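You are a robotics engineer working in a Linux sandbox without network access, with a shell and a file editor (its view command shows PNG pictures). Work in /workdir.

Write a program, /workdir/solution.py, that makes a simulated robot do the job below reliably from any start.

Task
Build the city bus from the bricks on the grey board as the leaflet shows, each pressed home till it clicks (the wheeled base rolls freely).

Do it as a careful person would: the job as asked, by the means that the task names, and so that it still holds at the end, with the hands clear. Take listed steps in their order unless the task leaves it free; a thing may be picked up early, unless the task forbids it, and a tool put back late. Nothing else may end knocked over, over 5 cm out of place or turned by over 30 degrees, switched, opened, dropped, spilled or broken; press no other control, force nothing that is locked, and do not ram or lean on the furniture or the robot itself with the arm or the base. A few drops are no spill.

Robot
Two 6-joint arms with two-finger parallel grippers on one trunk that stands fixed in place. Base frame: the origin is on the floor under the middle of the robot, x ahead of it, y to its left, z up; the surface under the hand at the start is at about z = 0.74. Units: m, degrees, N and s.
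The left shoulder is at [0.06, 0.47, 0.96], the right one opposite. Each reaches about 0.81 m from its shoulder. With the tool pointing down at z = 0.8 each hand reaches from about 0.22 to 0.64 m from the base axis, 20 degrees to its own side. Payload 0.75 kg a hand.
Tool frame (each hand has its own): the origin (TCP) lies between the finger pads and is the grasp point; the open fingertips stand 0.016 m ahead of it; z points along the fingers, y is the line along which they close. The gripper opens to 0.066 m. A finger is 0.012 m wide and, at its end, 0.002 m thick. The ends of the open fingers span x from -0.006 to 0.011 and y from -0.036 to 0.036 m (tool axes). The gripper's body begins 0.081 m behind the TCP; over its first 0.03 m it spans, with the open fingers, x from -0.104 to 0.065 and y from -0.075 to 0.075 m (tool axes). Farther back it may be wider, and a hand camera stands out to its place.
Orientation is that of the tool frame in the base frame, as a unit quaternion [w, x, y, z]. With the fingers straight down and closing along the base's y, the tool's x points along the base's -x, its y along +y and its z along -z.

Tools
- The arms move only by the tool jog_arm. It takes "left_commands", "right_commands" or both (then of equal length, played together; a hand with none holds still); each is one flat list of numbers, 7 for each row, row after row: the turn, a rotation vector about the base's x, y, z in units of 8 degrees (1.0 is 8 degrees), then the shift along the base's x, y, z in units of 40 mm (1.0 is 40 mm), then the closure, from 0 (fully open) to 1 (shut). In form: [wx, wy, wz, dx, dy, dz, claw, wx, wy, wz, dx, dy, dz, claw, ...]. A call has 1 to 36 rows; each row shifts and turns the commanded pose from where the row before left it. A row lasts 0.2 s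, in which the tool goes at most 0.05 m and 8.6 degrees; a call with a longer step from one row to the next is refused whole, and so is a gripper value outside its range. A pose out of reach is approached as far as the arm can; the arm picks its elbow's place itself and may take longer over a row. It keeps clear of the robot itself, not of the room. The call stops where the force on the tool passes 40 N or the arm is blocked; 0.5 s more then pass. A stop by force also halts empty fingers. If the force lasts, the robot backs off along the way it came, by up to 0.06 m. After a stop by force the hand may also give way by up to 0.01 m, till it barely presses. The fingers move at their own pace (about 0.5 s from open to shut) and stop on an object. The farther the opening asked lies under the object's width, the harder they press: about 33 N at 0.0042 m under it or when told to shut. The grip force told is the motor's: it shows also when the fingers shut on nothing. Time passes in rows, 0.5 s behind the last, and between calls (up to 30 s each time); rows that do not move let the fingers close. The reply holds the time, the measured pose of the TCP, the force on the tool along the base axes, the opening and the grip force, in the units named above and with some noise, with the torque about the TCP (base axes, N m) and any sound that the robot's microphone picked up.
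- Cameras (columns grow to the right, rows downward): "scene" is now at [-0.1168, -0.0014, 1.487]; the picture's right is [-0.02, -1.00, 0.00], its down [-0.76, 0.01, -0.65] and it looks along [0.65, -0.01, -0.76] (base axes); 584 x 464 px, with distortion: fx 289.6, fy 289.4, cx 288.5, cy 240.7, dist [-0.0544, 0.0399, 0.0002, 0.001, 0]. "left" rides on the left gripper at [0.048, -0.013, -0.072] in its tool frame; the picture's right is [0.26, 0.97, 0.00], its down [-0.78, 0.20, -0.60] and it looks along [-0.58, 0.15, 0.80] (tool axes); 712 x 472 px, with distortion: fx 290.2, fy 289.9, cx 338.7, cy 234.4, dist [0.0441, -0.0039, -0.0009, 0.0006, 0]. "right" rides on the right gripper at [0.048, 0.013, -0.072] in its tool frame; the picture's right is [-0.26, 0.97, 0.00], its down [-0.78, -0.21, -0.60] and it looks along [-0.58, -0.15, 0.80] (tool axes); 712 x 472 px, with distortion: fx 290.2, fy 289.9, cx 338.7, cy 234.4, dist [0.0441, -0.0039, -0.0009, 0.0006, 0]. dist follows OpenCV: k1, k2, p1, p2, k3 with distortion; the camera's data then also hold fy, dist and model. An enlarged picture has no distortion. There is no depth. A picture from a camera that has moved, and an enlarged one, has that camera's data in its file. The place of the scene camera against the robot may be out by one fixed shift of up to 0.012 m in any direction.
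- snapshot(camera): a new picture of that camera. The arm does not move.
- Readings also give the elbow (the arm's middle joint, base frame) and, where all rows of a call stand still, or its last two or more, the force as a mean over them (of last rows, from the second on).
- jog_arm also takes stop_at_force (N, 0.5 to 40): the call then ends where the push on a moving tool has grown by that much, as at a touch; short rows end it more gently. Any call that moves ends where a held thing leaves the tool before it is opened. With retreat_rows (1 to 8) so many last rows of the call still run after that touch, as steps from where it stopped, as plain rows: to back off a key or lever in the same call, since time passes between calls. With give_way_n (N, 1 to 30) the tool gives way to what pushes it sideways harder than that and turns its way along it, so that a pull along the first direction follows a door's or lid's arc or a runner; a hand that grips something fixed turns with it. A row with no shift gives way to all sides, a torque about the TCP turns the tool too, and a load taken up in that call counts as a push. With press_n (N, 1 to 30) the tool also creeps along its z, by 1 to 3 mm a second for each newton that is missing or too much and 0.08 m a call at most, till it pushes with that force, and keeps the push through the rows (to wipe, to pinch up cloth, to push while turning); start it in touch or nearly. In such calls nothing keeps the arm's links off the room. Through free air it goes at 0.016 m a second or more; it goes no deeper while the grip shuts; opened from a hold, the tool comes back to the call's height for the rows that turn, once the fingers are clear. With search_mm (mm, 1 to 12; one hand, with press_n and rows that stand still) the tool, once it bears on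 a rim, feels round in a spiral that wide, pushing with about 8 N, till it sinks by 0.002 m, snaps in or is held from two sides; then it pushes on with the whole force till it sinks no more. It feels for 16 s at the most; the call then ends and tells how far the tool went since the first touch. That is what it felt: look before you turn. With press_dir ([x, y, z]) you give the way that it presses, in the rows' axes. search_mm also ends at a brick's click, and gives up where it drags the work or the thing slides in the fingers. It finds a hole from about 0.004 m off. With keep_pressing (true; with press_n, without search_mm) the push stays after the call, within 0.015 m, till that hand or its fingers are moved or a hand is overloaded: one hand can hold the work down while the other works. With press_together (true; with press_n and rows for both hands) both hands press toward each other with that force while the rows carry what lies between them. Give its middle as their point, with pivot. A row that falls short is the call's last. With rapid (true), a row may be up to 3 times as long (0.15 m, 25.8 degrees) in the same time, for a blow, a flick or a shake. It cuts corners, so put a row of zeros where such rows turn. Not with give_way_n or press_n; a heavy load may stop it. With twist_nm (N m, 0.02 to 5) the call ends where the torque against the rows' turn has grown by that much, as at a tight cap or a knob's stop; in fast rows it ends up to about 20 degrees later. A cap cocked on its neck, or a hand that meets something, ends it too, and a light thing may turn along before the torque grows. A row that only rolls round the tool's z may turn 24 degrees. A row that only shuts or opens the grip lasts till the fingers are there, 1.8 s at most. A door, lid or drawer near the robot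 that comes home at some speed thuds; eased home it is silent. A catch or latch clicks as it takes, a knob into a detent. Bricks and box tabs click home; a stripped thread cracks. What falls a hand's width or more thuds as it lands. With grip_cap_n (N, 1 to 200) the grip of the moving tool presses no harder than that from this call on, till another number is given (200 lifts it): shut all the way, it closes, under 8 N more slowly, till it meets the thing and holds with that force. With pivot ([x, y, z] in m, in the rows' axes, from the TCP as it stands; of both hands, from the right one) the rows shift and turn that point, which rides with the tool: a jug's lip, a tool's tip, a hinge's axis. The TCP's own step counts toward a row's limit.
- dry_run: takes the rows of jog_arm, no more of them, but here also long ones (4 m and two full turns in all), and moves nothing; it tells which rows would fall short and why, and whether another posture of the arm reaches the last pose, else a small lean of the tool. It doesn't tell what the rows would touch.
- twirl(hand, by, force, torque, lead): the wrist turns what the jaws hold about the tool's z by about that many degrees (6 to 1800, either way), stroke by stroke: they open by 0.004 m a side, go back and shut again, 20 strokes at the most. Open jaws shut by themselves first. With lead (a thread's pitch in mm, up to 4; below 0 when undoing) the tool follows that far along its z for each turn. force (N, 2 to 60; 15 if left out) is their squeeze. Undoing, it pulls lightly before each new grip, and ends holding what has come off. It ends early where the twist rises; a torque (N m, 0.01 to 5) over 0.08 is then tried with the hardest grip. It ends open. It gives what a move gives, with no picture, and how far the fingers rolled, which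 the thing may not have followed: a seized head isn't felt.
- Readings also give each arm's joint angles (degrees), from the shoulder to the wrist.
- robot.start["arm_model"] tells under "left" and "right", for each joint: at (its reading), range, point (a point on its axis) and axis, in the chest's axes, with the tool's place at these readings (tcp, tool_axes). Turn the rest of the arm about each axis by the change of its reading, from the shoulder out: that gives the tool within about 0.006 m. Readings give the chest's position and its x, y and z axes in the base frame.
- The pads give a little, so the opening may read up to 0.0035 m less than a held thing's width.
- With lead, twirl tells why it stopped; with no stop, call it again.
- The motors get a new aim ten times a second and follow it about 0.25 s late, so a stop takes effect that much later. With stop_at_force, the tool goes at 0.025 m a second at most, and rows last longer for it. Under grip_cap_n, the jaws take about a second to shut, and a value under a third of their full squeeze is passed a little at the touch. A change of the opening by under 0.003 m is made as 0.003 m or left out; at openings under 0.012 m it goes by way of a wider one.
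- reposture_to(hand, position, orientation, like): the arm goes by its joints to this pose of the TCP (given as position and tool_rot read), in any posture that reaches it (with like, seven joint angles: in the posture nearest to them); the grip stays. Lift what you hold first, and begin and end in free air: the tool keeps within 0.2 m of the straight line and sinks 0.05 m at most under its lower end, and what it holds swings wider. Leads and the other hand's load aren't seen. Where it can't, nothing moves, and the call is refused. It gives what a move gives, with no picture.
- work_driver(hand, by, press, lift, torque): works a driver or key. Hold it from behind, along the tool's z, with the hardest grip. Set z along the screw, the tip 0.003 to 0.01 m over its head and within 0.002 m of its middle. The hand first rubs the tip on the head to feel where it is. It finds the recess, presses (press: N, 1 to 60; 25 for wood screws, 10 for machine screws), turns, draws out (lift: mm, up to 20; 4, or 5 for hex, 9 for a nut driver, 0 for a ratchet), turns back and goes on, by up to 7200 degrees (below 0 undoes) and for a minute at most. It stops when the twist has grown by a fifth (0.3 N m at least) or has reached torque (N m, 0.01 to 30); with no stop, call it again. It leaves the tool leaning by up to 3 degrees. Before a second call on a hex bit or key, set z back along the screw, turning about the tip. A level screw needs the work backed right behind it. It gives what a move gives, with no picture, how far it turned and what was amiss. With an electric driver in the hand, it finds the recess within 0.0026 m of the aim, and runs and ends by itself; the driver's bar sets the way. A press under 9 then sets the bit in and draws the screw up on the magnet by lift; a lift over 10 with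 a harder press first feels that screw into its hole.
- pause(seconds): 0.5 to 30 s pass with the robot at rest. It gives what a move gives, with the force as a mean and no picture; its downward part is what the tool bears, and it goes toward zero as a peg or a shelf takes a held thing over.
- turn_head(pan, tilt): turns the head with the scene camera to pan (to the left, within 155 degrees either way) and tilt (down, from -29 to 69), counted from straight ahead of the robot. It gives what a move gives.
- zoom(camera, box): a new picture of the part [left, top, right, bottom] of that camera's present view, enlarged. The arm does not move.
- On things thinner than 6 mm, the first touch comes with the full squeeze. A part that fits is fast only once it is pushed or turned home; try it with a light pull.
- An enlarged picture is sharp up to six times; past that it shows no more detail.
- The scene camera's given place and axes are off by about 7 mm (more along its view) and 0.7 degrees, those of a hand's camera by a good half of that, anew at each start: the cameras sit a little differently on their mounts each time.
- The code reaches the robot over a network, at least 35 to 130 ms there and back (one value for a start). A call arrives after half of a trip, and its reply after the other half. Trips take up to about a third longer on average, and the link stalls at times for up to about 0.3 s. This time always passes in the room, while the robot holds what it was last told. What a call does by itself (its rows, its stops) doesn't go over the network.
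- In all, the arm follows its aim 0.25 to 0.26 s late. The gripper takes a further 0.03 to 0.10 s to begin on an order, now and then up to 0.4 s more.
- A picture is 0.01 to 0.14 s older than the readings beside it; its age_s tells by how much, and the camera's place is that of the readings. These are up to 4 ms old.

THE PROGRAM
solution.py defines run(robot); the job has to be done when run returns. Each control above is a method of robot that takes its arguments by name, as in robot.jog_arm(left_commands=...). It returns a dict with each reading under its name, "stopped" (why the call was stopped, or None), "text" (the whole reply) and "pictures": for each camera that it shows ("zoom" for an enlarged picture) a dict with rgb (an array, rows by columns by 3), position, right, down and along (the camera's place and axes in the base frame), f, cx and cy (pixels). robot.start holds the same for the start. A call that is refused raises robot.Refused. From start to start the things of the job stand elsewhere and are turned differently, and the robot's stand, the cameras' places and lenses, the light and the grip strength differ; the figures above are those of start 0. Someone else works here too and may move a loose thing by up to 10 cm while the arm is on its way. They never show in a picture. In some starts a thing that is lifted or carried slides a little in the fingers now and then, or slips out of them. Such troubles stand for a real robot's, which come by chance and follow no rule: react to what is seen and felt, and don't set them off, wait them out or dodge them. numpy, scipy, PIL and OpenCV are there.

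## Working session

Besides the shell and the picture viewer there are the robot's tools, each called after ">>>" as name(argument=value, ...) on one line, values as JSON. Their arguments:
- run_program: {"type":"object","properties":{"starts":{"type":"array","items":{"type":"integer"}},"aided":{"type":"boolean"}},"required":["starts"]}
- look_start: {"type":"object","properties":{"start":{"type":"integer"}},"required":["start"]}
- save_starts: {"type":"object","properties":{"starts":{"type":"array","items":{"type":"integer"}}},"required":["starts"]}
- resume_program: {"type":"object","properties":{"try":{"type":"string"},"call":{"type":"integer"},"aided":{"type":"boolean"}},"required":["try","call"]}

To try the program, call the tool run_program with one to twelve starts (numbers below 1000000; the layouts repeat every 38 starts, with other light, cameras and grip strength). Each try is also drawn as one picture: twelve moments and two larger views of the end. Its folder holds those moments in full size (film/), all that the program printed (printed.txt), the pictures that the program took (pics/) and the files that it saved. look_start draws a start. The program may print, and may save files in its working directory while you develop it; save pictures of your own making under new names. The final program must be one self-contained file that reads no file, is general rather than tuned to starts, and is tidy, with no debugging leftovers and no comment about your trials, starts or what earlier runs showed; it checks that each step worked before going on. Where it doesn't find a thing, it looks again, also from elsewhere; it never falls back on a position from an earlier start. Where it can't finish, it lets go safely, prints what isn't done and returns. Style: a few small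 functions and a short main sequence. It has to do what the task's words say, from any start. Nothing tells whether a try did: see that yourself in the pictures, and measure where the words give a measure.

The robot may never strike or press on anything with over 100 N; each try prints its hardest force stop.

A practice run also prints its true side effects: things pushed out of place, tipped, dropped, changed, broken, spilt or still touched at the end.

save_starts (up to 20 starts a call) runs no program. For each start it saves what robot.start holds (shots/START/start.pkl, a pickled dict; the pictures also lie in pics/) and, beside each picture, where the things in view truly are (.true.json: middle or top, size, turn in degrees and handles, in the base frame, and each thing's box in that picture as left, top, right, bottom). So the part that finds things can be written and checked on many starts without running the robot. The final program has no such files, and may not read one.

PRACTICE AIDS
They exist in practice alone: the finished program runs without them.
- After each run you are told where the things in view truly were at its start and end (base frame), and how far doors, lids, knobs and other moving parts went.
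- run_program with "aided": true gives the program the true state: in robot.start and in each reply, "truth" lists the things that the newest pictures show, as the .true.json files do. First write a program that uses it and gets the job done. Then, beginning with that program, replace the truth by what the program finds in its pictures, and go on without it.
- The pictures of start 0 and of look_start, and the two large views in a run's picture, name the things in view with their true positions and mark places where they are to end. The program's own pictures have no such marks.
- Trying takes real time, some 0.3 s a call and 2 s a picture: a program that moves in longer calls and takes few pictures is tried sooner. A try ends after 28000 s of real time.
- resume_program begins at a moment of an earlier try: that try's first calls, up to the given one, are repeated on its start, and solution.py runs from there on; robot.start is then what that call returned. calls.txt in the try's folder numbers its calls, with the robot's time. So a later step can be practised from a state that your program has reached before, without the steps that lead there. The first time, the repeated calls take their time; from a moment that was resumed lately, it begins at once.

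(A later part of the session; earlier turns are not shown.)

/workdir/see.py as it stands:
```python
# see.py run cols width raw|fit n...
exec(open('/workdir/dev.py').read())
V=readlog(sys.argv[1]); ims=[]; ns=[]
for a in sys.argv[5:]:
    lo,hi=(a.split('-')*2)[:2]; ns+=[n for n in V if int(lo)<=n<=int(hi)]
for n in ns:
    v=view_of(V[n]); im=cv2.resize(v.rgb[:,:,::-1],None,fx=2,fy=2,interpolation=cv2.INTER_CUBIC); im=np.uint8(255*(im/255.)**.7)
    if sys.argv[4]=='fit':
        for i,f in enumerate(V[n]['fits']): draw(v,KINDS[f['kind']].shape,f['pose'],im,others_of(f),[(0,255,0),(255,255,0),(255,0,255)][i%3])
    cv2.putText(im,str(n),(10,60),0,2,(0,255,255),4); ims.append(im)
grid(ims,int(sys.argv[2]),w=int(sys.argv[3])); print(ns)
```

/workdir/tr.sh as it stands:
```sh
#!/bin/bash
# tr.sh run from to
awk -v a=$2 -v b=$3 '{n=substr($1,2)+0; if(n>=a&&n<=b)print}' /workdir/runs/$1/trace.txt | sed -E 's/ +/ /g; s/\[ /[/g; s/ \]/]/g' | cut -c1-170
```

```bash
cd /workdir; ./tr.sh 014_start6 283 326 | grep -vE 'fit yellow|survey' | cut -c1-110; ./tr.sh 014_start6 366 422 | grep -vE 'fit yellow|survey' | cut -c1-130; python see.py 014_start6 4 400 raw 300-317 368-403
```

```text
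[283] GO [-0.5 -0.1 0.2] [0.1 0. 0.2] F[3. 0.1 4.7] w30.0
[285] grip 0 F[-0.4 0.7 6.5] w14.4 33.1
[285] anchor [20.8 -0.1 -1.5] [-1.9 1. 0.7] q [45. -34. 62. 2. 61. -33.] sag [-0.1 -1.2 -0.3 0.1 -0. -0.2] fr 
[286] go [-2.3 -1. -2.6] [-0.2 0.4 0.2] F[0.9 0.1 -7.2] w14.4
[287] attach
[288] GO [1.7 0.4 15.8] [0.5 -1.7 0.1] F[-12.9 0.3 -0.5] w14.4
[289] fit black 0.73/267 [-1.1 -1.1 -1.][0.1 0.6 0.4]
[289] anchor [22.1 0. -0.6] [-2.2 1.1 0.4] q [22. -41. 52. 2. 76. 95.] sag [-0.1 -1.2 -0.5 0.2 0. -0.2] fr [0.
[290] go [-0. 0.5 -1.3] [0.3 0.3 -0.] F[4. 0.8 3.1] w14.4
[291] fit black 0.71/252 [-0.8 0.7 -0.1][0.3 0.9 -0.6]
[292] go [-0.5 -0.1 0.4] [0.1 -0.2 0.] F[-1.2 0.7 4.3] w14.4
[293] fit black 0.72/260 [0. -0.5 -0.1][-0.7 -0.4 0.1]
[294] go [0.4 -0.1 0.4] [0.3 -0.2 -0.4] F[3.4 -0.3 3.3] w14.4
[295] fit black 0.72/250 [-0.1 0.6 0.3][0.7 0.4 -0.1]
[296] GO [1. -0.1 3.2] [-0.3 -0.2 0.] F[4.3 -0.6 8.3] w14.4
[297] push 6 [-0.1 0.1 -0.1] F[-0.3 -0.4 9.3] w14.4
[298] fit black 0.72/263 [-0.2 -0.1 -0.4][-0.2 -0.1 0.]
[298] misfit [1.3 4.8] [0.4 1.3 4.8][0.8 -0.4 -0.1] hold [-0.2 -0.3 24.3][-1. 0. 0.2]
[298] misfit [1.3 4.8] [0.4 1.3 4.8][0.8 -0.4 -0.1] hold [-0.2 -0.3 24.3][-1. 0. 0.2]
[299] push 0 [-0. -0.1 0.3] F[3.8 0.2 -0.4] w14.4
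[300] go [-0.6 -0.5 0.1] [-0.1 0.2 0.2] F[-4.2 -0.6 3.5] w14.4
[301] fit black 0.73/266 [0.5 -0.4 -0.1][-0.4 0.1 -0.1]
[302] go [0.6 0.2 0.8] [-0.1 -0. -0.] F[3.3 0.1 4.2] w14.4
[303] fit black 0.70/230 [-0.1 0.4 0.6][0. -0.6 0.4]
[304] GO [1.8 0.6 3.8] [0. -0.4 -0.] F[10.9 0.4 11.4] w14.4
[305] push 6 [-0.1 0.1 0.] F[-7. -0.2 9.7] w14.4
[306] fit black 0.71/262 [-1.3 0.1 -0.5][-0.1 0.4 -0.2]
[306] misfit [0.8 5.3] [-0.1 0.7 5.3][-1. -0.3 0.] hold [-0.1 -0.7 24.2][-2.1 -0.2 0.1]
[306] press
[307] push 12 [0.1 0.1 -0.1] F[8.5 0.3 17.9] w14.4
[308] push 17 [-0. 0.4 -0.3] F[0.8 0.3 20.1] w14.4
[309] push 22 [-0.5 0.2 -0.3] F[6.1 -0.5 26.1] w14.4
[310] push 26 [-1.1 0.7 -0.7] F[-0.4 -0.6 27.3] w14.4
[311] push 30 [-3.8 -0.7 -11.1] F[1.6 -0.1 22.9] w12.2
[312] !! jog_arm None pop
[312] push 33 [1. -1.2 -0.5] F[4.3 0. 31.1] w12.0
[313] fit black 0.73/224 [2.2 0.6 -0.1][0.8 -0.6 0.3]
[313] misfit [0.6 0.5] [0. -0.4 0.5][3. 0.1 -0.4] hold [-0.7 -2.4 16.2][-7.9 0.3 0.1]
[313] let_go
[314] !! jog_arm None click
[314] push 0 [0.1 -0.6 0.3] F[-6.4 0.3 -3.1] w12.0
[315] !! jog_arm None click
[315] grip 30 F[-3.1 0.5 -1.3] w29.8 0.0
[316] go [-0.6 -0.3 -0.6] [0. 0.2 0.1] F[2.3 -0.5 -6.4] w29.8
[317] fit black 0.67/585 [0.8 0.3 0.3][1.6 -0.1 -0.]
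[317] withdraw
[318] GO [0.7 -1. 4.7] [-0.2 -1.4 0.3] F[10.1 0.5 0.2] w29.8
[324] fit black 0.72/954 [-1.9 -3.7 3.9][-0.6 -0. -0.]
[324] MOVE step 4 left the yellow window cost 21 at [519.1 135.4 746.][0. -0. -168.1] to [422.9 -17.8 746.][-0
[324] pick
[325] GO [0.7 0. 1.4] [-0.3 -0.3 -0.1] F[-13. 2.4 1.1] w29.4
[326] anchor [20.7 -0.4 4.2] [2. -1.1 0.8] q [-45. -42. 62. 16. 60. -64.] sag [-0. -1.3 -0.6 -0. 0. -0.] fr [0
[366] fit black 0.69/254 [0.6 2.9 -0.3][1.1 -0. -0.1]
[367] go [-0.4 -0.4 0.3] [-0. -0.1 0.1] F[2.5 -0. 4.5] w14.4
[368] fit black 0.69/245 [-0.1 -0.1 0.4][-0. 0.1 -0.]
[369] GO [0.9 1.3 4.2] [0.2 -0.2 0.2] F[-7.6 -0.3 7.7] w14.4
[370] push 6 [0.1 0.2 -0.1] F[3.2 -0.6 10.8] w14.4
[371] fit black 0.69/243 [-1.5 0.1 0.1][-0.1 -0.1 0.1]
[371] misfit [0.7 5.1] [-0.1 0.7 5.1][0.1 0.2 -0.1] hold [-0.9 0.4 24.4][2.4 0. 0.1]
[371] press
[372] !! jog_arm None click, pop, click, pop
[372] push 12 [-1. -0.6 -2.7] F[-2.2 0.4 10.4] w14.4
[373] push 17 [0.1 -0. -0.2] F[-1.5 0.2 17.5] w14.4
[374] !! jog_arm None click
[374] push 22 [0.2 0. -0.2] F[8.3 0.4 25.5] w14.4
[375] fit black 0.68/234 [0.7 -0.1 -0.3][0.1 -0. 0.]
[375] misfit [1. 2.6] [-0.3 0.7 2.6][0.9 0.4 -0.5] hold [-0.8 0.2 24.1][1.4 -0.1 0.5]
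[376] push 0 [-0.2 -0. 0.5] F[-3.3 -0.9 -2.7] w14.4
[377] go [0.3 0.2 -0.8] [0.2 0.2 0.3] F[2.2 0.5 3.6] w14.4
[378] fit black 0.69/227 [-0.2 -1.4 8.3][-1.1 -0.2 0.8]
[379] go [-0.5 0.5 0.3] [0.1 0. 0.1] F[1.9 0.5 3.8] w14.4
[380] fit black 0.68/220 [-0.2 -1.9 9.6][-0.7 -0.2 0.5]
[381] go [0.1 0. -0.3] [0.1 0.1 -0.] F[1. 0. 4.2] w14.4
[382] fit black 0.68/221 [0.1 -1.4 9.1][-0.8 -0.1 0.4]
[383] go [-0.4 0.5 -0.2] [0.1 0.1 0.1] F[0.8 0.6 2.8] w14.4
[384] fit black 0.68/216 [-0.3 -2. 9.3][-0.7 -0.2 0.6]
[385] GO [-0.8 -0.3 -0.1] [0. -0. 0.2] F[1.7 0.4 3.4] w14.4
[386] push 6 [-3.4 0.1 -7.1] F[-1.2 -0.1 1.3] w14.4
[387] fit black 0.66/208 [0.5 -6.8 -9.1][-1.7 -0.3 0.5]
[387] misfit [0.9 2.1] [-0.1 0.7 2.1][0.8 0.2 -0.3] hold [-1. 0.3 24.4][1.5 -0. 0.3]
[387] press
[388] fit black 0.67/226 [-0. -0. -0.][-0. 0. -0.]
[388] misfit [0.9 2.2] [-0.1 0.7 2.2][0.8 0.2 -0.2] hold [-1. 0.3 24.3][1.6 0. 0.2]
[389] push 0 [-0.9 0. -0.1] F[5.9 -0.3 -2.4] w14.4
[390] go [0. 0.5 -0.7] [0. -0. -0.] F[0.6 0.8 3.2] w14.4
[391] fit black 0.67/213 [-0.3 -2.2 8.7][-0.8 -0.1 0.3]
[392] go [-0.5 -0.7 0.] [-0.1 0. 0.] F[2.2 0.5 3.3] w14.4
[393] fit black 0.68/215 [1.1 -3. 9.4][-0.9 -0.2 0.3]
[394] go [-0.6 -0. -2.4] [-0.2 0.1 0.1] F[3. -0.1 1.] w14.4
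[395] fit black 0.66/208 [0.6 -3.1 7.][-1. -0.3 0.3]
[396] go [0.7 -0.4 0.8] [0.1 0. -0.] F[1.7 -0.3 3.3] w14.4
[397] fit black 0.65/200 [0.7 -2.1 10.4][-0.8 -0.1 0.3]
[398] GO [-0.2 -0.2 0.5] [0. 0.1 -0.2] F[1.6 0.5 3.6] w14.4
[399] push 6 [-2.4 -0. -5.8] F[-0.7 0.3 2.2] w14.4
[400] fit black 0.65/199 [0.3 -4.8 -7.2][-1.7 -0.2 0.2]
[400] SETBACK the black wheeled base does not stand level
[400] put
[402] GO [6.3 6.8 19.] [0.3 -2.4 0.6] F[9.9 2.5 18.9] w14.4
[403] !! jog_arm None click
[403] go [10.9 10.8 35.7] [0.3 -3.9 0.9] F[-12.6 2.2 27.3] w14.4
[405] !! jog_arm stopped in row 5 (right hand): the force on the tool passed its limit at 40 N (the readings are from after the st
[405] SETBACK the right arm was stopped: stopped in row 5 (right hand): the force on the tool passed its limit at 40 N (the readin
[405] let_go
[406] push 0 [0.2 -4.4 0.2] F[10.1 0.5 -3.1] w10.0
[407] grip 30 F[4.3 -0. -2.6] w29.8 0.0
[408] go [5. -3.8 9.7] [0. -1. -0.1] F[8.9 0.4 -5.9] w29.8
[408] withdraw
[409] GO [-2.9 -1.8 9.4] [-1.1 -1.2 -0.6] F[0.3 -0.2 -5.8] w29.8
[415] fit black 0.69/767 [29.6 -4.6 20.][-1.9 -2.4 90.6]
[417] MOVE step 4 right the black wheeled base cost 31 at [396.9 13.3 745.8][-0. -0. 90.7] to [499.6 -287.3 746.][-0. -0. 105.4] w
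[417] pick
[418] GO [-3.9 -2.5 -10.6] [-0.2 1.2 -0.1] F[2.8 -0.2 4.6] w66.0
[419] fit black 0.55/308 [-1.5 -5.7 1.7][-1.4 0.2 -0.]
[419] anchor [21.3 1.5 -0.3] [-1.6 2.2 0.8] q [54. -36. 53. 9. 64. -39.] sag [-0.5 -0.8 0.3 -0.1 -0.3 -0.1] fr [0.51, 1.11, 0.38, 
[420] go [10.3 8. 22.2] [-0.2 -3.1 1.8] F[11.1 3.2 26.8] w65.4
[421] fit black 0.57/261 [36.9 -3.2 1.6][-0. 0.3 -0.]
[421] SETBACK the black wheeled base is not where it was
[421] withdraw
[422] !! jog_arm None pop, pop, pop, pop, click, pop, thud, thud, thud
[422] GO [-9.6 -7.9 -6.7] [-0.5 1.1 -1.8] F[0.7 -0.9 -6.4] w66.0
[301, 303, 306, 313, 317, 368, 371, 375, 378, 380, 382, 384, 387, 388, 391, 393, 395, 397, 400]
```

View /workdir/tmp/a.png

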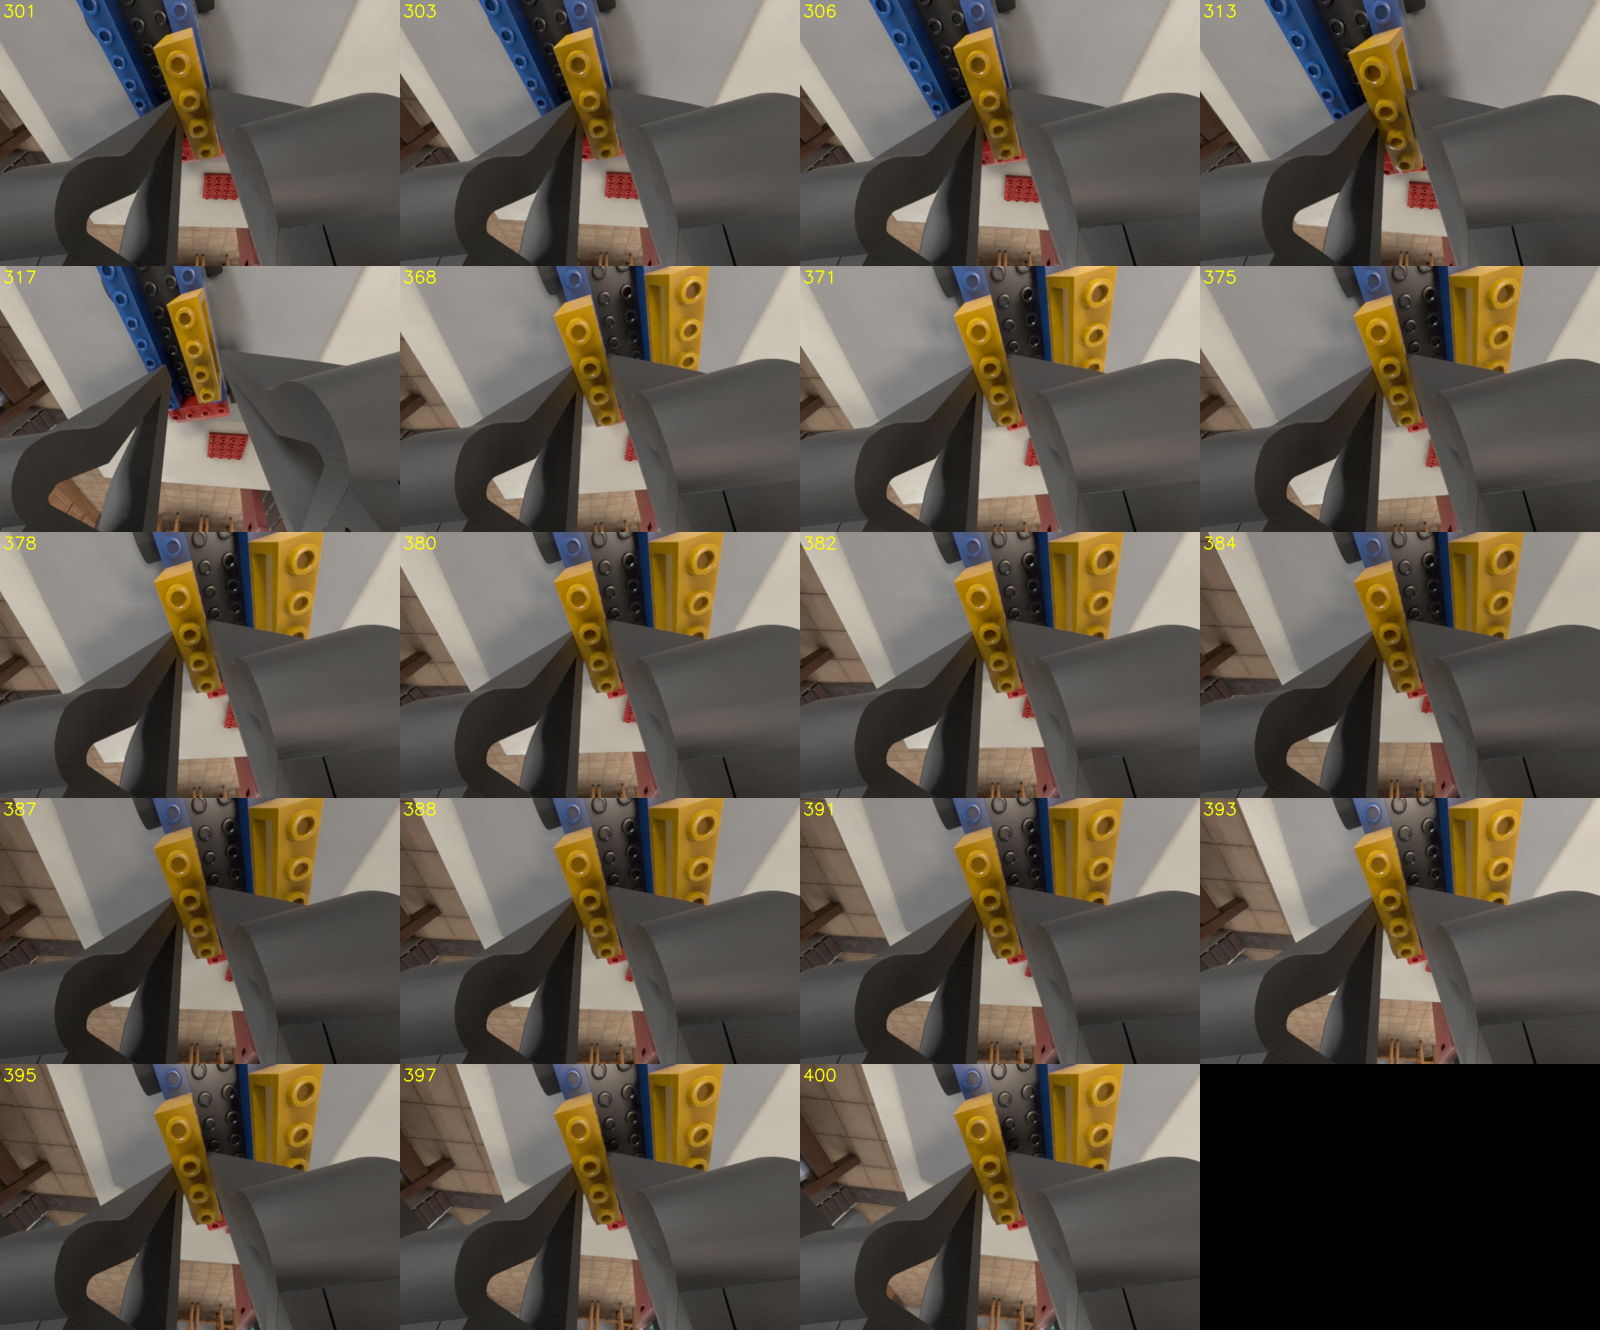

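```bash
cd /workdir && wc -l src/* && cat mk.sh && cat exp/dbg.py exp/lim.py
```

```text
   69 src/a_geom.py
  188 src/b_shapes.py
  161 src/c_view.py
  164 src/d_arm.py
  126 src/e_survey.py
  224 src/f_plan.py
  163 src/g_skills.py
   39 src/h_main.py
 1134 total
#!/bin/bash
cd /workdir; cat src/*.py "$@" > solution.py; python -c "exec(open('/workdir/solution.py').read())" && wc -l solution.py; rm -f trace.txt log.pkl


# ---- development logging
import pickle, time, traceback
np.set_printoptions(precision=1, suppress=True, linewidth=220)
_LOG=[]; _TXT=open('trace.txt','w'); _N=[0]; _T0=time.time(); _PK=open('log.pkl','wb'); _TR=[None]
def say(*a): print('[%d]'%_N[0],*a,file=_TXT,flush=True)
def mm(T): return '%s%s'%(T[:3,3]*1000,turn_of(T))
class _Robot:
    def __init__(s,r): s.r=r; s.start=r.start; s.Refused=r.Refused
    def __getattr__(s,n):
        def f(**k):
            r=getattr(s.r,n)(**k); _N[0]+=1
            if r.get('truth'): _TR[0]=r['truth']
            if r.get('stopped') or r.get('heard'): say('   !!',n,r.get('stopped'),r.get('heard'))
            return r
        return f
_KINDS=[*BUSES,BEAM,BONNET,SIDE_WINDOW,END_WINDOW,ROOF,SIGN]
def _wrap(owner,name,before=None,after=None):
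    f=getattr(owner,name) if owner else globals()[name]
    def g(*a,**k):
        if before: before(*a,**k)
        r=f(*a,**k)
        if after: after(r,*a,**k)
        return r
    setattr(owner,name,g) if owner else globals().__setitem__(name,g)
def _view(r,v,*a,**k): v.n=_N[0]; v.kept=[]
_wrap(View,'__init__',after=_view)
def _found(r,v,shape,poses,reach,others=Shape(),keep=4):
    k=[i for i,x in enumerate(_KINDS) if x.shape is shape]
    if not k: return
    if not v.kept: pickle.dump(('view',v.n,dict(png=cv2.imencode('.png',v.rgb)[1],f=v.focal,middle=v.middle,camera=v.camera,covered=cv2.imencode('.png',v.covered)[1],truth=_TR[0])),_PK); v.kept.append(1)
    pickle.dump(('fit',v.n,dict(kind=k[0],start=poses[0],reach=reach,pose=r.pose,score=r.score,merit=r.merit,others=getattr(others,'src',[]))),_PK); _PK.flush()
    say('      fit',_KINDS[k[0]].colour,'%.2f/%.0f'%(r.score,r.merit),mm(inv(poses[0])@r.pose))
_wrap(View,'find',after=_found)
def _bodies(r,things): r.src=[(_KINDS.index(t.kind),t.pose) for t in things]
_wrap(None,'bodies',after=_bodies)
def _rtz(a,d):
    o=unit((a.pose()[:3,3]-a.shoulder)*(1,1,0)); return np.array([o,np.cross(Z,o),Z])@d
def _F(a): return 'F%s w%.1f'%(_rtz(a,a.reply[a.side+'_wrist_force']),a.width()*1000)
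_wrap(Arm,'go',after=lambda r,a,*p,learn=True,**k:say('    go' if learn else '    GO',_rtz(a,gap(p[-1],a.pose())[0]*1000),_rtz(a,gap(p[-1],a.pose())[1]),_F(a)))
_P=[0]
_wrap(Arm,'push',before=lambda a,*f,**k:_P.__setitem__(0,a.pose()),after=lambda r,a,*f,**k:say('    push',f[0],_rtz(a,gap(_P[0],a.pose())[0]*1000),_F(a)))
_wrap(Arm,'grip',after=lambda r,a,w:say('    grip %.0f'%(w*1000),_F(a),a.reply[a.side+'_finger_force']))
_wrap(Arm,'anchor',after=lambda r,a,*t:say('   anchor',a.offset*1000,a.twist,'q',a.angles(a.pose()).round(),'sag',a.sag,'fr',a.friction.round(2).tolist()))
_wrap(Arm,'calibrate',after=lambda r,a:say('calib',a.side,mm(r.pose),'%.2f'%r.score))
_wrap(None,'misfit',after=lambda r,a,b,s:say('   misfit',np.array(r)*1000,mm(inv(b.pose@s)@a.held()[0].pose),'hold',mm(inv(a.load.pose)@frame(TIP)@DOWN)))
def _move(m,t):
    say('MOVE step',t.steps,m.arm.side,m.piece.kind,'cost %.0f'%m.cost,'at',mm(m.piece.pose),'to',None if m.place is None else mm(m.place),'w%.0f'%(m.grip.width*1000),'bother %.1f'%m.grip.bother,'t%.0f cpu%.0f'%(time.time()-_T0,time.process_time()))
_wrap(None,'carry_out',before=_move)
for _n in('pick','put','attach','press','let_go','withdraw'): _wrap(None,_n,before=lambda *a,_n=_n,**k:say(' ',_n))
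_wrap(Table,'survey',after=lambda r,t,*a:say('survey missing',[str(k) for k in t.missing()]))
_wrap(Setback,'__init__',before=lambda s,*a:say('SETBACK',*a))
_run=run
def run(robot):
    try: _run(_Robot(robot))
    except Exception: say(traceback.format_exc()); print(traceback.format_exc())
    print('calls',_N[0],'real %.0f cpu %.0f'%(time.time()-_T0,time.process_time())); _PK.close(); _TXT.close()
_S=[0]
def _lim(*a):
    if _S[0]>=3: raise RuntimeError('enough setbacks')
_wrap(Setback,'__init__',before=lambda s,*a:_S.__setitem__(0,_S[0]+1)); _wrap(None,'carry_out',before=_lim)
```

```bash
cd /workdir && cat src/a_geom.py src/b_shapes.py src/c_view.py
```

```text
"""Builds the city bus of the leaflet, brick by brick, guided by the cameras."""
import copy
import itertools
from collections import Counter
from contextlib import suppress
from dataclasses import dataclass, field

import cv2
import numpy as np
from numpy.linalg import inv, norm
from scipy.spatial import ConvexHull
from scipy.spatial.transform import Rotation

X, Y, Z = np.eye(3)


class Setback(Exception):
    """A step did not go as planned."""


# ---------------------------------------------------------------- poses

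def frame(shift=(0, 0, 0), turn=(0, 0, 0)):
    """A 4x4 pose from a shift (m) and a rotation vector (degrees)."""
    pose = np.eye(4)
    pose[:3, :3] = cv2.Rodrigues(np.radians(np.asarray(turn, float)))[0]
    pose[:3, 3] = shift
    return pose


def turn_of(pose):
    return Rotation.from_matrix(pose[:3, :3]).as_rotvec(degrees=True)


def carry(pose, points):
    return np.asarray(points) @ pose[:3, :3].T + pose[:3, 3]


def gap(start, end):
    """The shift and the turn, in the outer axes, that lead from one pose to another."""
    return end[:3, 3] - start[:3, 3], turn_of(end[:3, :3] @ start[:3, :3].T)


def moved(pose, shift=(0, 0, 0), turn=(0, 0, 0), about=None):
    """A pose turned about a point (its origin by default) and shifted, in the outer axes."""
    about = pose[:3, 3] if about is None else np.asarray(about)
    return frame(about + shift, turn) @ frame(-about) @ pose


def unit(vectors):
    return vectors / np.maximum(norm(vectors, axis=-1, keepdims=True), 1e-12)


def lattice(*ranges):
    return np.array(list(itertools.product(*ranges)))


QUARTER_TURNS = [frame(turn=turn) for turn in Rotation.create_group("O").as_rotvec(degrees=True)]


def uppermost(pose):
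    """The one of a pose's own six directions that points up most."""
    return max(QUARTER_TURNS, key=lambda turn: pose[2] @ turn[:, 2])[:3, 2].round()


def levelled(pose):
    return moved(pose, turn=np.degrees(np.cross(pose[:3, :3] @ uppermost(pose), Z)))


# ---------------------------------------------------------------- shapes

PITCH, BRICK, PLATE, PLAY = 0.016, 0.0192, 0.0064, 0.0002
STUD_HEIGHT, STUD_RADIUS, STUD_BORE = 0.0042, 0.0047, 0.0029
DECK = 0.032
SPACING = 0.0015


def segment(start, end):
    """Samples (point, tangent) along a straight edge."""
    start, end = np.asarray(start, float), np.asarray(end, float)
    count = max(2, round(norm(end - start) / SPACING))
    points = start + np.outer((np.arange(count) + 0.5) / count, end - start)
    return np.stack([points, np.tile(unit(end - start), (count, 1))], 1)


def outline(corners):
    return np.concatenate([segment(a, b) for a, b in zip(corners, np.roll(corners, -1, 0))])


def circle(centre, radius, count, first=X, second=Y):
    angle = (np.arange(count)[:, None] + 0.5) * 2 * np.pi / count
    outward = np.cos(angle) * first + np.sin(angle) * second
    return np.stack([centre + radius * outward, np.cos(angle) * second - np.sin(angle) * first], 1)


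class Shape:
    """Edges to look for in a picture, and convex bodies (face planes, a ball round each) that can hide them."""

    def __init__(self, edges=(), planes=(), balls=()):
        self.edges = np.concatenate([np.empty((0, 2, 3)), *edges])
        self.planes, self.balls = np.reshape(planes, (-1, 10, 4)), np.reshape(balls, (-1, 4))
        self.points = self.edges[:, 0]

    def __add__(self, other):
        return Shape([self.edges, other.edges], np.r_[self.planes, other.planes], np.r_[self.balls, other.balls])

    def at(self, pose):
        edges = np.stack([carry(pose, self.points), self.edges[:, 1] @ pose[:3, :3].T], 1)
        return Shape([edges], self.planes @ inv(pose), np.c_[carry(pose, self.balls[:, :3]), self.balls[:, 3]])

    def box(self):
        """Middle and size."""
        return (self.points.min(0) + self.points.max(0)) / 2, np.ptp(self.points, axis=0)

    def hides(self, eye, points):
        """Which points lie behind one of the bodies, or all but graze it, seen from the eye."""
        centres = self.balls[:, :3] - eye
        passes = (centres ** 2).sum(1) - (unit(points - eye) @ centres.T) ** 2
        point, body = np.nonzero(passes < self.balls[:, 3] ** 2)
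        height = (self.planes[body, :, :3] @ points[point, :, None])[..., 0] + self.planes[body, :, 3] + 0.0001
        rise = (self.planes @ (*eye, 1))[body] - height - 0.05 * norm(points[point] - eye, axis=1)[:, None]
        enters, leaves = np.where(rise < 0, -height / rise, 0).max(1), np.where(rise > 0, -height / rise, 1).min(1)
        return np.bincount(point[enters < leaves], minlength=len(points)) > 0


def solid(edges, corners):
    planes = np.unique(ConvexHull(corners).equations.round(6), axis=0)
    centre = corners.mean(0)
    return Shape(edges, np.resize(planes, (10, 4)), [*centre, norm(corners - centre, axis=1).max()])


def prism(profile, length):
    """A (y, z) profile drawn out along x."""
    near, far = (np.array([(side * length / 2, y, z) for y, z in profile]) for side in (-1, 1))
    edges = [outline(near), outline(far)] + [segment(a, b) for a, b in zip(near, far)]
    return solid(edges, np.vstack([near, far]))


def block(columns, rows, top, bottom=0.0):
    half = rows * PITCH / 2 - PLAY
    return prism([(-half, bottom), (half, bottom), (half, top), (-half, top)], columns * PITCH - 2 * PLAY)


def studs(columns, rows, level, aside=0.0):
    top = STUD_HEIGHT * Z
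    rings = [circle(top, STUD_RADIUS, 16), circle(top, STUD_BORE, 14), circle(0 * Z, STUD_RADIUS, 12)]
    corners = np.vstack([circle(end, STUD_RADIUS, 8)[:, 0] for end in (top, -0.001 * Z)])
    stud = solid(rings, corners)
    places = lattice(np.arange(columns) - (columns - 1) / 2, np.arange(rows) - (rows - 1) / 2)
    return sum((stud.at(frame((i * PITCH, j * PITCH + aside, level))) for i, j in places), Shape())


def brick_shape(columns, rows, height):
    return block(columns, rows, height) + studs(columns, rows, height)


def window_shape():
    opening = [(-0.0265, 0.0065), (0.0265, 0.0065), (0.0265, 0.0325), (-0.0265, 0.0325)]
    faces = [outline([(x, side * (PITCH / 2 - PLAY), z) for x, z in opening]) for side in (-1, 1)]
    return brick_shape(4, 1, 2 * BRICK) + Shape(faces)


def slope_shape():
    half = PITCH - PLAY
    profile = [(-half, 0), (half, 0), (half, BRICK), (0, BRICK), (-half, 0.0064)]
    return prism(profile, 4 * PITCH - 2 * PLAY) + studs(4, 1, BRICK, PITCH / 2)


def base_shape():
    hubs = (-0.0065 * Y, 0.0065 * Y)
    corners = np.vstack([circle(hub, 0.014, 8, X, Z)[:, 0] for hub in hubs])
    wheel = solid([circle(hub, 0.014, 40, X, Z) for hub in hubs], corners)
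    wheels = (wheel.at(frame(place)) for place in lattice((-0.065, 0.065), (-0.040, 0.040), [0.014]))
    return sum(wheels, block(10, 4, DECK, BRICK) + studs(10, 4, DECK))


def on_fingers(points, width):
    """Points given in mm on one finger, in the tool's frame, for both fingers."""
    return [(np.array(points) / 1000 + Y * width / 2) * (1, side, 1) for side in (-1, 1)]


def finger_shape(width):
    rims = [((8.0, 0, 16.5), (-1.66, 0, 16.45)), ((-1.66, 0, 16.45), (-14.8, 3.62, -20)),
            ((7.93, 1.9, 17.13), (13.0, 12.64, -8))]
    return Shape([segment(*ends) for rim in rims for ends in on_fingers(rim, width)])


def finger_hulls(width):
    blade = [(9.2, -0.6, 17.5), (9.2, 2.6, 17.5), (-2.4, -0.6, 17.5), (-2.4, 2.6, 17.5),
             (21.5, 5, -45), (21.5, 29, -45), (-25, 5, -45), (-25, 20, -45)]
    knuckle = [(30, 5, -47), (30, 26, -47), (34, 5, -58), (34, 28, -58), (15, 5, -38), (15, 28, -38),
               (-27, 5, -45), (-27, 5, -66), (-27, 28, -66), (33, 5, -66), (33, 28, -66)]
    return on_fingers(blade, width) + on_fingers(knuckle, width)


# ---------------------------------------------------------------- the leaflet

@dataclass(eq=False)
class Kind:
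    """A sort of piece; turns are those about its upright axis that leave it looking the same."""
    colour: str
    name: str
    shape: Shape
    turns: tuple = (0, 180)
    wheeled: bool = False

    def __str__(self):
        return f"the {self.colour} {self.name}"

    def handle(self):
        """Middle and size of the box that the fingers take."""
        return (block(10, 4, DECK, BRICK) if self.wheeled else self.shape).box()


@dataclass(eq=False)
class Thing:
    kind: Kind
    pose: np.ndarray

    def body(self):
        return self.kind.shape.at(self.pose)

    def middle(self):
        return carry(self.pose, self.kind.shape.box()[0])


HUES = {"red": 0, "yellow": 23, "blue": 110}
BASE = Kind("black", "wheeled base", base_shape(), wheeled=True)
BEAM = Kind("blue", "1x8 brick", brick_shape(8, 1, BRICK))
BONNET = Kind("red", "sloped brick", slope_shape(), (0,))
SIDE_WINDOW = Kind("yellow", "window", window_shape())
END_WINDOW = Kind("white", "window", window_shape())
ROOF = Kind("red", "4x4 plate", brick_shape(4, 4, PLATE), (0, 90, 180, 270))
SIGN = Kind("yellow", "1x2 brick", brick_shape(2, 1, BRICK))


def slot(kind, ahead, left, above_deck, turn=0):
    """A piece in its place on the base, so many studs from the middle."""
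    return Thing(kind, frame((ahead * PITCH, left * PITCH, DECK + above_deck), turn * Z))


LEAFLET = [slot(BEAM, -1, 1.5, 0), slot(BEAM, -1, -1.5, 0),
           slot(BONNET, 4, 0, 0, 90),
           slot(SIDE_WINDOW, -1, 1.5, BRICK), slot(SIDE_WINDOW, -1, -1.5, BRICK),
           slot(END_WINDOW, 2.5, 0, BRICK, 90), slot(END_WINDOW, -4.5, 0, BRICK, 90),
           slot(ROOF, -3, 0, 3 * BRICK), slot(ROOF, 1, 0, 3 * BRICK),
           slot(SIGN, 2.5, 0, 3 * BRICK + PLATE, 90)]


def bodies(things):
    return sum((thing.body() for thing in things), Shape())


BUSES = [BASE] + [Kind("black", "wheeled base", BASE.shape + bodies(LEAFLET[:step + 1]), (0,), True)
                  for step in range(len(LEAFLET))]


# ---------------------------------------------------------------- pictures

def sample(image, pixels):
    """Bilinear values of an image at an array (a, b, 2) of pixels."""
    return cv2.remap(image, pixels.astype(np.float32), None, cv2.INTER_LINEAR)


@dataclass(order=True)
class Fit:
    """A shape's pose in a picture: merit weighs all the evidence, score is the share of edges found."""
    merit: float
    score: float
    pose: np.ndarray = field(compare=False)


class View:
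    """An enlarged picture, its camera's pose and the edges in it."""

    def __init__(self, reply, camera=None):
        picture = reply["pictures"]["zoom"]
        self.rgb, self.focal = picture["rgb"], picture["f"]
        self.middle = np.array([picture["cx"], picture["cy"]])
        self.camera = self.told(picture) if camera is None else camera
        self.covered = np.zeros(self.rgb.shape[:2], np.uint8)
        tones = cv2.GaussianBlur(np.sqrt(self.rgb.astype(np.float32) + 6), (0, 0), 0.8)
        across, down = (cv2.Scharr(tones, -1, *order) / 32 for order in ((1, 0), (0, 1)))
        self.edges = np.dstack([(across ** 2 - down ** 2).sum(2), 2 * (across * down).sum(2)])
        self.edges /= max(12 * np.median(norm(self.edges, axis=2)), 0.002)

    @staticmethod
    def told(picture):
        camera = frame(picture["position"])
        axes = np.transpose([picture[name] for name in ("right", "down", "along")])
        camera[:3, :3] = Rotation.from_matrix(axes).as_matrix()
        return camera

    def project(self, points):
        local = carry(inv(self.camera), points)
        return self.focal * local[..., :2] / np.maximum(local[..., 2:], 0.002) + self.middle

    def ground(self, pixels, level):
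        """The points at a given height that some pixels show."""
        flat = (np.asarray(pixels, float) - self.middle) / self.focal
        rays = flat @ self.camera[:3, :2].T + self.camera[:3, 2]
        return self.camera[:3, 3] + rays * (level - self.camera[2, 3]) / rays[..., 2:]

    def lowered(self, pose, point, level):
        """A pose slid along the line of sight until one of its points is at a level."""
        return moved(pose, self.ground(self.project(point), level) - point)

    def within(self, mask):
        """This view with only the edges in and near a mask."""
        part = copy.copy(self)
        part.edges = self.edges * cv2.dilate(mask, np.ones((25, 25)))[..., None]
        return part

    def paint(self, mask, points, value):
        """Fills the outline of some points in a mask."""
        return cv2.fillConvexPoly(mask, cv2.convexHull(self.project(points).round().astype(np.int32)), value)

    def shows(self, pixels):
        return sample(1 - self.covered, pixels[:, None])[:, 0] > 0

    def visible(self, shape, pose, others=Shape()):
        """The edge samples of a shape that this picture should show."""
        eye, points = self.camera[:3, 3], carry(pose, shape.points)
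        seen = self.shows(self.project(points))
        seen[seen] = ~(shape.at(pose) + others).hides(eye, points[seen])
        return shape.edges[seen]

    def trace(self, edges, pose):
        """Points in space, their pixels and the edges' normals in the picture."""
        points = carry(pose, edges[:, 0])
        pixels = self.project(points)
        along = unit(self.project(points + 1e-4 * edges[:, 1] @ pose[:3, :3].T) - pixels)
        return points, pixels, along[:, ::-1] * (1, -1)

    @staticmethod
    def response(edges, pixels, normals):
        """How strongly edges with these normals show at an array (edge, trial, 2) of pixels."""
        doubled = np.stack([normals[:, 0] ** 2 - normals[:, 1] ** 2, 2 * normals.prod(1)], 1)
        return (sample(edges, pixels) @ doubled[:, :, None].astype(np.float32))[..., 0]

    def support(self, edges, pose):
        """For each edge sample, 0 to 1: is there an edge right at it in the picture?"""
        _, pixels, normals = self.trace(edges, pose)
        steps = np.array([-0.5, 0, 0.5, -2.5, 2.5])
        profile = self.response(self.edges, pixels[:, None] + steps[:, None] * normals[:, None], normals).clip(0)
        at, beside = profile[:, :3].max(1), profile[:, 3:].max(1)
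        return at / (at + 1 + 0.5 * beside)

    def refine(self, shape, start, others=Shape(), blurs=(4, 2.5, 1.5, 1), degrees=4):
        """Pulls a shape onto the picture's edges; it is free by about a centimetre and so many degrees."""
        pose, stiffness = start, np.diag(np.repeat([0.01, degrees], 3) ** -2.0)
        for blur in blurs:
            edges = self.visible(shape, pose, others)
            if len(edges) < 20:
                return Fit(-np.inf, 0.0, start)
            for _ in range(5):
                slopes, offsets, weights = self.pulls(edges, pose, blur)
                drift = inv(start) @ pose
                push = slopes.T @ (weights * offsets) - stiffness @ np.r_[drift[:3, 3], turn_of(drift)]
                step = np.linalg.solve(slopes.T @ (weights[:, None] * slopes) + stiffness, push)
                pose = pose @ frame(step[:3], step[3:])
        support = self.support(edges, pose)
        return Fit(np.sum(support - 0.35), support.mean(), pose)

    def pulls(self, edges, pose, blur):
        """Per edge sample: pixels moved per change of pose, way to the nearest edge, and trust."""
        points, pixels, normals = self.trace(edges, pose)
        steps = np.arange(-3 * blur, 3 * blur + 0.1, 0.5)
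        profile = self.response(self.edges, pixels[:, None] + steps[:, None] * normals[:, None], normals).clip(0)
        before, here, after = profile[:, :-2], profile[:, 1:-1], profile[:, 2:]
        places = steps[1:-1] + 0.25 * ((after - before) / (2 * here - before - after + 1e-9)).clip(-1, 1)
        odds = np.where((here > before) & (here >= after), here / np.sqrt(1 + here), 0)
        odds = odds * np.exp(-0.5 * (places / blur) ** 2)
        total = odds.sum(1)
        local = np.concatenate([np.broadcast_to(np.eye(3), (len(edges), 3, 3)),
                                np.radians(np.cross(np.eye(3), edges[:, :1]))], 1)
        nudged = self.project(points[:, None] + 1e-5 * local @ pose[:3, :3].T) - pixels[:, None]
        slopes = (nudged * normals[:, None]).sum(2) / 1e-5
        return slopes, (odds * places).sum(1) / (total + 1e-9), total / (total + 1) / (8 * blur ** 2)

    def search(self, shape, poses, reach, others=Shape(), keep=4, blur=2.0):
        """The best matches when each pose is slid across the picture by up to reach (m)."""
        soft = cv2.GaussianBlur(self.edges / (1 + norm(self.edges, axis=2, keepdims=True)), (0, 0), blur)
        found = []
        for pose in poses:
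            edges = self.visible(shape, pose, others)
            if len(edges) < 20:
                continue
            points, pixels, normals = self.trace(edges[::1 + len(edges) // 300], pose)
            metres = carry(inv(self.camera), points)[:, 2].mean() / self.focal
            steps = np.arange(-np.ceil(reach / metres / blur), np.ceil(reach / metres / blur) + 1) * blur
            slides = np.dstack(np.meshgrid(steps, steps))
            scores = self.response(soft, pixels[:, None] + slides.reshape(-1, 2), normals)
            scores = scores.mean(0).reshape(len(steps), -1)
            for peak in zip(*np.nonzero(scores >= cv2.dilate(scores, np.ones((5, 5))))):
                found.append((scores[peak], pose, self.camera[:3, :2] @ slides[peak] * metres))
        found.sort(key=lambda match: -match[0])
        return [moved(pose, shift) for _, pose, shift in found[:keep]]

    def find(self, shape, poses, reach, others=Shape(), keep=4):
        """The best fit near some poses, tried against its look-alikes: slightly rolled, or a stud further on."""
        def weigh(fit):
            fit.merit -= 15 * norm((np.array(poses) - fit.pose) @ (*top, 1), axis=1).min() / reach
            return fit

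        top = shape.points[:, 2].max() * Z
        trials = self.search(shape, poses, reach, others, keep) + poses[:1]
        best = max(weigh(self.refine(shape, trial, others)) for trial in trials)
        hops = [moved(np.eye(4), turn=angle * axis, about=top) for angle in (-7, -3, 3, 7) for axis in (X, Y)]
        hops += [frame(step * axis) for step in (-PITCH, PITCH) for axis in (X, Y)]
        for _ in range(4):
            rival = max(weigh(self.refine(shape, best.pose @ hop, others, (2, 1))) for hop in hops)
            if rival.merit <= best.merit + 2:
                break
            best = rival
        return best
```

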